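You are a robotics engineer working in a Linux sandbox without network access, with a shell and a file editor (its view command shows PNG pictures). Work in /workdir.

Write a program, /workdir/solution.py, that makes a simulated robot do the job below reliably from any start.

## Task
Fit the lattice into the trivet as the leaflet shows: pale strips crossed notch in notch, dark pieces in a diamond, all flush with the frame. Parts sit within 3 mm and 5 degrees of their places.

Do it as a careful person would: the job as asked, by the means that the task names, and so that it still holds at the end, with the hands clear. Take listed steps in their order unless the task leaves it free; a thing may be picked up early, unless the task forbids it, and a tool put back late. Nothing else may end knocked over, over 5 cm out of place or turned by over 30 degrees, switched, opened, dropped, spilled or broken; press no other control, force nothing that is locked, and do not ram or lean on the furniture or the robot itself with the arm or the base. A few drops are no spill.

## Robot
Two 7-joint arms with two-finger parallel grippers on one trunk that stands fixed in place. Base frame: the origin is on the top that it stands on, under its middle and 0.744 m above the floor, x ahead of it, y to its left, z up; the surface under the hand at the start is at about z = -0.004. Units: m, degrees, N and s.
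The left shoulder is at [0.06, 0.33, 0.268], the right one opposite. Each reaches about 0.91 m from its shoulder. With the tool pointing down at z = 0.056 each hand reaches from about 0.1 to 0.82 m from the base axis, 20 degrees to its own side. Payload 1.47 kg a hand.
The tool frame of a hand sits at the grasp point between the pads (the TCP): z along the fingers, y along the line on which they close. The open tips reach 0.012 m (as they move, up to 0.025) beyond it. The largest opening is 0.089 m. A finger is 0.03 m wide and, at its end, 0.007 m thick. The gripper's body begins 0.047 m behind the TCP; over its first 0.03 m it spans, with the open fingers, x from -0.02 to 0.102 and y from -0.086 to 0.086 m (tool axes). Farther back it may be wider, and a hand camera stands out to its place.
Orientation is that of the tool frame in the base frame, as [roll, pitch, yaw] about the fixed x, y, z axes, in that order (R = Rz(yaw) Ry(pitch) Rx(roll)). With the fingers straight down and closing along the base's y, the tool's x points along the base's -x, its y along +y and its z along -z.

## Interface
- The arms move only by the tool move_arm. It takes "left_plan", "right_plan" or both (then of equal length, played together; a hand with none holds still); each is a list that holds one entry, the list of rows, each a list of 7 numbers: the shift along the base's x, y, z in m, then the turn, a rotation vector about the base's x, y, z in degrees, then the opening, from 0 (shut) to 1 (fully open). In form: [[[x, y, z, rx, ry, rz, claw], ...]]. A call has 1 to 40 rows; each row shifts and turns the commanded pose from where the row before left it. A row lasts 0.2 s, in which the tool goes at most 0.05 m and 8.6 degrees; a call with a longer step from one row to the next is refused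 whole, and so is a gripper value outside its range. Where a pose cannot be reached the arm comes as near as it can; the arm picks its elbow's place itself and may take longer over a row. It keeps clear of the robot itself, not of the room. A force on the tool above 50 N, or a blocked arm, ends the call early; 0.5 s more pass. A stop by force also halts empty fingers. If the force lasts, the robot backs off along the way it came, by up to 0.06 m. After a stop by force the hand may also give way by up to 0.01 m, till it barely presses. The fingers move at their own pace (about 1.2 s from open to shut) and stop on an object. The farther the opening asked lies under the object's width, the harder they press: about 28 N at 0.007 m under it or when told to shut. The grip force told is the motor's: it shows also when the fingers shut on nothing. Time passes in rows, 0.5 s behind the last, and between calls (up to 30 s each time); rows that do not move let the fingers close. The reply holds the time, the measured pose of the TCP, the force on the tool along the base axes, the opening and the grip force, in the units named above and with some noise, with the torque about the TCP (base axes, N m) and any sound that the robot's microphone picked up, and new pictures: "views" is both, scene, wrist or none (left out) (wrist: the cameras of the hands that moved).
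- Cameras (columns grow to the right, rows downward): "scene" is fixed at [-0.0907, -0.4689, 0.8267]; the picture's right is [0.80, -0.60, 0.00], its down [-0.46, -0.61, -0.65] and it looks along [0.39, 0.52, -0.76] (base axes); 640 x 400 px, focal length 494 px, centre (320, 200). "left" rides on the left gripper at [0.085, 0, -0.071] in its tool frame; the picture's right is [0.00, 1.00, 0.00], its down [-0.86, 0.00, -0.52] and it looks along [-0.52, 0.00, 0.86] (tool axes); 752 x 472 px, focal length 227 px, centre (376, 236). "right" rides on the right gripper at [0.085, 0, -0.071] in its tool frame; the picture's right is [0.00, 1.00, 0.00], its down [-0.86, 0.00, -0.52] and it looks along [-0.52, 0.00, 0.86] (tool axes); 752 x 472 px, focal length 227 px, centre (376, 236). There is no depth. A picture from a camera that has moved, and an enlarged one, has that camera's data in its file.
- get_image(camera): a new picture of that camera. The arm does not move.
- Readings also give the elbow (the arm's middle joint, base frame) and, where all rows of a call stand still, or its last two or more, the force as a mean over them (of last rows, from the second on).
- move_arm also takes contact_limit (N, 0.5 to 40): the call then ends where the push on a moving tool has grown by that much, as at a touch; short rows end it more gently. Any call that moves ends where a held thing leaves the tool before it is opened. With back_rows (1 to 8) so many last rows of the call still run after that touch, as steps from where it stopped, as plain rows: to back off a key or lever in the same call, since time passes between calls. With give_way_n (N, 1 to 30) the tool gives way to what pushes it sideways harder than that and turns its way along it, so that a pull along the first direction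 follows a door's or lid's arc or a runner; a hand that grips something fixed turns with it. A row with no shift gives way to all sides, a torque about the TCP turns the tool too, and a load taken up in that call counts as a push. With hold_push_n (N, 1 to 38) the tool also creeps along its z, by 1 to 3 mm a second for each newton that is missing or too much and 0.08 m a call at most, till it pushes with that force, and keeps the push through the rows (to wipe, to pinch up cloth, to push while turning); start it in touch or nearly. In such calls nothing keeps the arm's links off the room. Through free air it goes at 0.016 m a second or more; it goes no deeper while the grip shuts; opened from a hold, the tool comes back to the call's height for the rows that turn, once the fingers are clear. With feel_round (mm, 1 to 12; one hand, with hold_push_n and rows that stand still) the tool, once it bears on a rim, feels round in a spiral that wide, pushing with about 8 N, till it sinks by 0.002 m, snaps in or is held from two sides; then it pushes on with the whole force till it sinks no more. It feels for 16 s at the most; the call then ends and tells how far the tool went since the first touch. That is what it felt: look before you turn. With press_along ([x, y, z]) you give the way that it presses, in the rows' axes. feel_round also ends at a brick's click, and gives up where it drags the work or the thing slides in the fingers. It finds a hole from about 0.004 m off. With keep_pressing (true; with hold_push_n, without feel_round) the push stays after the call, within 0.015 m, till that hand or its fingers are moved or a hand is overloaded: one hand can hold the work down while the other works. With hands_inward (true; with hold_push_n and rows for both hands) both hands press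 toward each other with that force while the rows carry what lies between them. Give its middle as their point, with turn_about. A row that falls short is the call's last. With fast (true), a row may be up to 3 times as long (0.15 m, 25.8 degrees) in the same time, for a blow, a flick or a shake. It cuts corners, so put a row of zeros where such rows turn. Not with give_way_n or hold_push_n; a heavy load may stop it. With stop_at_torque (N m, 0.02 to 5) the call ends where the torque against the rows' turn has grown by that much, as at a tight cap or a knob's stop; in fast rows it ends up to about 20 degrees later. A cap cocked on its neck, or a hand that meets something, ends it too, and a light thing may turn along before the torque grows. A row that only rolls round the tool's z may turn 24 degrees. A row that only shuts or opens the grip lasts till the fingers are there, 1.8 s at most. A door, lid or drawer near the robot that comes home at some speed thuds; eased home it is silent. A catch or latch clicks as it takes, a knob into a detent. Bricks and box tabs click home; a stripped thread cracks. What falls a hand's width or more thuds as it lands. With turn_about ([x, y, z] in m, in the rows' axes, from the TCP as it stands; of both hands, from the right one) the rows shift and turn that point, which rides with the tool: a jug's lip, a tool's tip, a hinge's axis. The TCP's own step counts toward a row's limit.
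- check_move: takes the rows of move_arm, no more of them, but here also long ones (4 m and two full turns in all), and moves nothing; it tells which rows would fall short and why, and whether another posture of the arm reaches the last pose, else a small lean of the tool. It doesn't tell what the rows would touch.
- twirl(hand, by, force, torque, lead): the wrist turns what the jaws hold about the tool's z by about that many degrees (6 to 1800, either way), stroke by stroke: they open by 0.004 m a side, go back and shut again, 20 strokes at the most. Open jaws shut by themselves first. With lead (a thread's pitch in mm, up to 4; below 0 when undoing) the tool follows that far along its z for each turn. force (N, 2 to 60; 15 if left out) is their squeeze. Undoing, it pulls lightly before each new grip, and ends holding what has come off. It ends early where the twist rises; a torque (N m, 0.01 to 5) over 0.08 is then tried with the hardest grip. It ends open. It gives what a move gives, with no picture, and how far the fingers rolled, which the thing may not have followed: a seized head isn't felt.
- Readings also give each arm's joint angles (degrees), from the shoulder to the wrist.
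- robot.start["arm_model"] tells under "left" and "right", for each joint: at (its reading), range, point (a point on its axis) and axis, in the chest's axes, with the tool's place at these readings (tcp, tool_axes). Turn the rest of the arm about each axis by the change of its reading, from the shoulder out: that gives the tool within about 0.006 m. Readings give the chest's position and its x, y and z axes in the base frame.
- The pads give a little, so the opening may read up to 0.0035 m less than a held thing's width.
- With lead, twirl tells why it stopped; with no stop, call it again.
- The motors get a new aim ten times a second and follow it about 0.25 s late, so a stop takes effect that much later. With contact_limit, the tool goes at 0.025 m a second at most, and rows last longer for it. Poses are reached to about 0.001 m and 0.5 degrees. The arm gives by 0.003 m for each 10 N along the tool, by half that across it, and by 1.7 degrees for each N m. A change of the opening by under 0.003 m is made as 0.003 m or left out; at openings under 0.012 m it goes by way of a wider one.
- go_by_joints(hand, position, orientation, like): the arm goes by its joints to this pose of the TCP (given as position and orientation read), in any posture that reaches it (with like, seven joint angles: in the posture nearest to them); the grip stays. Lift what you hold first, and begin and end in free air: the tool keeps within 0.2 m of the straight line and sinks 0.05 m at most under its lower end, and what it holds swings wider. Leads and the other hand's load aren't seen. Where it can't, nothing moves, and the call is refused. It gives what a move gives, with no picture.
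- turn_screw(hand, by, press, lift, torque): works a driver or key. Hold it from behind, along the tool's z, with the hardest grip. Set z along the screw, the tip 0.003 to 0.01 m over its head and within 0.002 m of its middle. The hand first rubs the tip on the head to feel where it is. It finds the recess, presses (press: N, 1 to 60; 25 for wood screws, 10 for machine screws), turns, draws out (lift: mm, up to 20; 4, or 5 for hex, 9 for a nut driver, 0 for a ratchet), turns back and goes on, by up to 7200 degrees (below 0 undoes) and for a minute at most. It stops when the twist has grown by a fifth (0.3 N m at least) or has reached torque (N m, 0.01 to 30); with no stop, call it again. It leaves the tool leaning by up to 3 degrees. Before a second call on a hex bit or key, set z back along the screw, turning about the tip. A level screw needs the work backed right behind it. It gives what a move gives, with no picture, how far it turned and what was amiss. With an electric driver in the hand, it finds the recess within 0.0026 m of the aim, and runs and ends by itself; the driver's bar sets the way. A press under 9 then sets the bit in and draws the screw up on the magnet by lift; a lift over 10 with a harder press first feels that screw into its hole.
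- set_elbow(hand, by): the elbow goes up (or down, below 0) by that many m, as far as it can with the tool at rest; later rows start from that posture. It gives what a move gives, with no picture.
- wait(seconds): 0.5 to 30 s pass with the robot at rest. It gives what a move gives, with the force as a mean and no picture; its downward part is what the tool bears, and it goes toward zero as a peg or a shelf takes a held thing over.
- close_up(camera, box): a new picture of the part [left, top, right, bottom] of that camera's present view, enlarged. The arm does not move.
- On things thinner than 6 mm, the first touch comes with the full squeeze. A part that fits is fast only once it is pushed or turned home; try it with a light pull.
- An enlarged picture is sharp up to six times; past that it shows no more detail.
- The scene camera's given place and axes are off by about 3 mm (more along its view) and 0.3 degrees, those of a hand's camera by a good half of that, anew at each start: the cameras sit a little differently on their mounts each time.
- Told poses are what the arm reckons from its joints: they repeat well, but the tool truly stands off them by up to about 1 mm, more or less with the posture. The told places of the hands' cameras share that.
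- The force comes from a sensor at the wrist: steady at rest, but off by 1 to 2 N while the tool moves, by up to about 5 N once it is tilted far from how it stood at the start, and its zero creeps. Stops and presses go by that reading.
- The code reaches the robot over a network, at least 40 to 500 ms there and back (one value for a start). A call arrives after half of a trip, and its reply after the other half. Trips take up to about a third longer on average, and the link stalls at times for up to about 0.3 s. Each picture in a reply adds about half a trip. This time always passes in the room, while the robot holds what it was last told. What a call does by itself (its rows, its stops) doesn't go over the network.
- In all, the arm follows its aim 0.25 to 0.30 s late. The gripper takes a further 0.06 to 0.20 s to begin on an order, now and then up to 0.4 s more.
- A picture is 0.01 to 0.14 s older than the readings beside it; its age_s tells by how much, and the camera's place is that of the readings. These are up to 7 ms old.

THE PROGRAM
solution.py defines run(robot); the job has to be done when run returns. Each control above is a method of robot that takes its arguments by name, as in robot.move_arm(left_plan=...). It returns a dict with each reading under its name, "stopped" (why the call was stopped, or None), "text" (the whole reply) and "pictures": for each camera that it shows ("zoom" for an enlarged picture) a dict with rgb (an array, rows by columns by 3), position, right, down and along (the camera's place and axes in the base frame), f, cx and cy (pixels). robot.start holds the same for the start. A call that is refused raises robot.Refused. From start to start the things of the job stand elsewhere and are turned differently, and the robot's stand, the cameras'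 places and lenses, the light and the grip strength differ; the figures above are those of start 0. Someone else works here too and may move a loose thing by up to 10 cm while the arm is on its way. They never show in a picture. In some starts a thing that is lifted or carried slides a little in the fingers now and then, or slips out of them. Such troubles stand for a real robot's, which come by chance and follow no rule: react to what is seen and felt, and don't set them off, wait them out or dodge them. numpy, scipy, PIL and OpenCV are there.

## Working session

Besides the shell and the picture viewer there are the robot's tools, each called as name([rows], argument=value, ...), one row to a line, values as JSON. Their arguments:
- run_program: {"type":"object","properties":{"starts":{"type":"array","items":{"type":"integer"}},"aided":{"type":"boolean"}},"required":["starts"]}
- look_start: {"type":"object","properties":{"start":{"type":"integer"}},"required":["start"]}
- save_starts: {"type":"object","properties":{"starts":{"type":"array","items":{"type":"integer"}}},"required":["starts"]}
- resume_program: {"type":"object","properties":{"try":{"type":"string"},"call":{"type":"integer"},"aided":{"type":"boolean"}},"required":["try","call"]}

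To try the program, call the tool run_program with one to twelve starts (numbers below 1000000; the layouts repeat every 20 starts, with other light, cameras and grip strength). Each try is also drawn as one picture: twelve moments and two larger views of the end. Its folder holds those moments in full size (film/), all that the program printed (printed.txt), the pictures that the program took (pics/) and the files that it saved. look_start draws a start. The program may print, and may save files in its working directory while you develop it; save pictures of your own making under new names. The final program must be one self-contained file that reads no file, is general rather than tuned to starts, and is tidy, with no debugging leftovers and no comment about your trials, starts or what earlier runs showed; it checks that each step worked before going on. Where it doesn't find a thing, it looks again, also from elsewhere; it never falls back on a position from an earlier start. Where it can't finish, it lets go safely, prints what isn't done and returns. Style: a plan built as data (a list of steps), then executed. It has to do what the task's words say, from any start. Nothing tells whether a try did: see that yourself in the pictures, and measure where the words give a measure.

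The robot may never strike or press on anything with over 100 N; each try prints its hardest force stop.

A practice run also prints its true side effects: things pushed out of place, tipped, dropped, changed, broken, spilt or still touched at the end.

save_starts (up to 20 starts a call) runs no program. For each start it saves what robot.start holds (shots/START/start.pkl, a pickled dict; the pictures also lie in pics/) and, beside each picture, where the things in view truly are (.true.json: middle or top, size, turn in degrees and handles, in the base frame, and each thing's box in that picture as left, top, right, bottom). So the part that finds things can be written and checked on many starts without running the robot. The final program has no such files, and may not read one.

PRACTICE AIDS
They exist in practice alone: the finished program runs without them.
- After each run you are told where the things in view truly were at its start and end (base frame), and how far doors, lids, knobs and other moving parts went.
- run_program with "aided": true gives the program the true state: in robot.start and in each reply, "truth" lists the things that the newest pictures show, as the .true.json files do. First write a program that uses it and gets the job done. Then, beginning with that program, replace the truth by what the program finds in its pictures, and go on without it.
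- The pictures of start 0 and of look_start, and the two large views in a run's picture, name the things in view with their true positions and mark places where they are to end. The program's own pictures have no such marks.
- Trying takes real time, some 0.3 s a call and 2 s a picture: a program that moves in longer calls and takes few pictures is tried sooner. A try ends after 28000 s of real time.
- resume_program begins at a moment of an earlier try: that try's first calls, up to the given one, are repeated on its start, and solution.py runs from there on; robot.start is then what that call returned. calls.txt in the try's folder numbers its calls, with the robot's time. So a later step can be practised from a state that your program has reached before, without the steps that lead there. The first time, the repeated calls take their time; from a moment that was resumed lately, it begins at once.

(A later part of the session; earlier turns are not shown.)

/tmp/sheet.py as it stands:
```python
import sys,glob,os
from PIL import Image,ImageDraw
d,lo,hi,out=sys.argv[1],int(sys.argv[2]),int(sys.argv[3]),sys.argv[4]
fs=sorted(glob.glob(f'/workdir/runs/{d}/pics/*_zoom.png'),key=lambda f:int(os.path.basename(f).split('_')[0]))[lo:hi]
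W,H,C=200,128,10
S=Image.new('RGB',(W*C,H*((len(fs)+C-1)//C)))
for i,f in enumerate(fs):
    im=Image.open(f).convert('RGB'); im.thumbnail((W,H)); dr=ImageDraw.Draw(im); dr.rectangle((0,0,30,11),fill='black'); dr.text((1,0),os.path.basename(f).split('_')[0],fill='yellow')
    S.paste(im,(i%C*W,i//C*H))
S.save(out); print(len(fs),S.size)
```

View /tmp/s68.png

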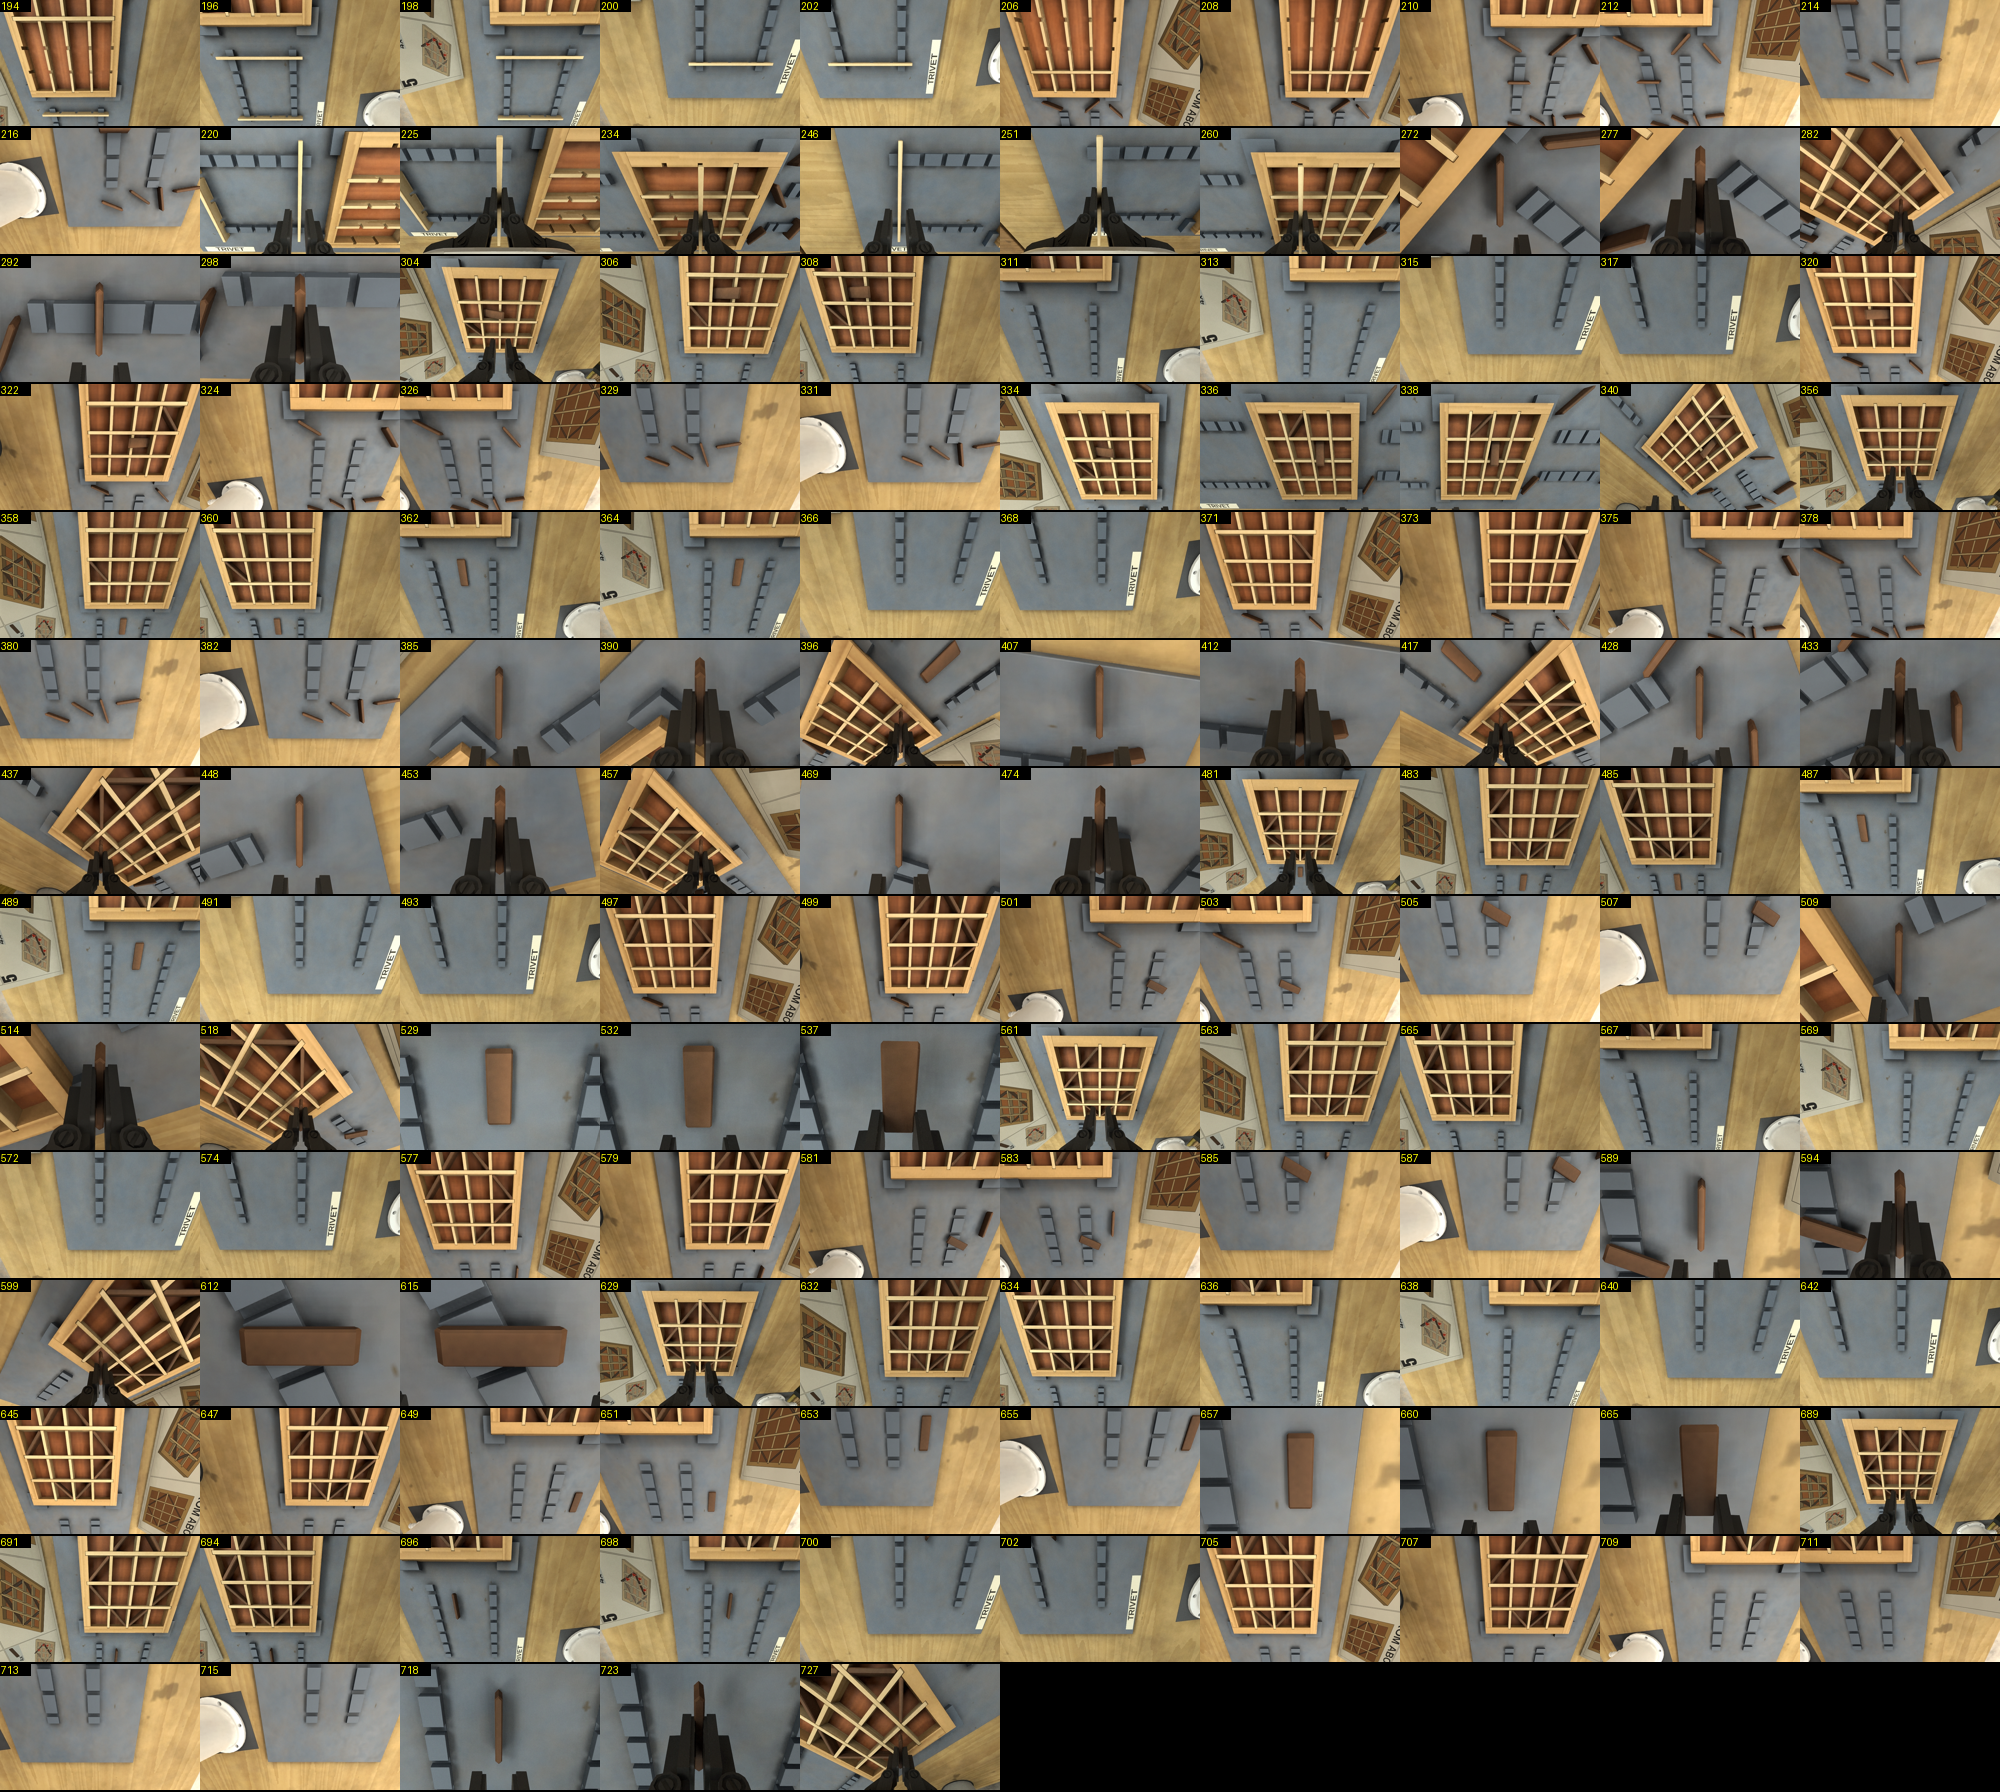

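```bash
cd /workdir && python3 /tmp/sheet.py 037_start60 10 175 /tmp/s60.png; python3 /tmp/sheet.py 037_start64 10 175 /tmp/s64.png; python3 /tmp/sheet.py 037_start67 10 175 /tmp/s67.png; python3 /tmp/sheet.py 037_start69 10 175 /tmp/s69.png; python3 /tmp/sheet.py 038_start72 10 175 /tmp/s72.png; python3 /tmp/sheet.py 038_start74 10 175 /tmp/s74.png; python3 /tmp/sheet.py 038_start76 10 175 /tmp/s76.png; python3 /tmp/sheet.py 037_start68 10 50 /tmp/s68a.png
```

```text
114 (2000, 1536)
117 (2000, 1536)
68 (2000, 896)
82 (2000, 1152)
72 (2000, 1024)
100 (2000, 1280)
99 (2000, 1280)
40 (2000, 512)
```

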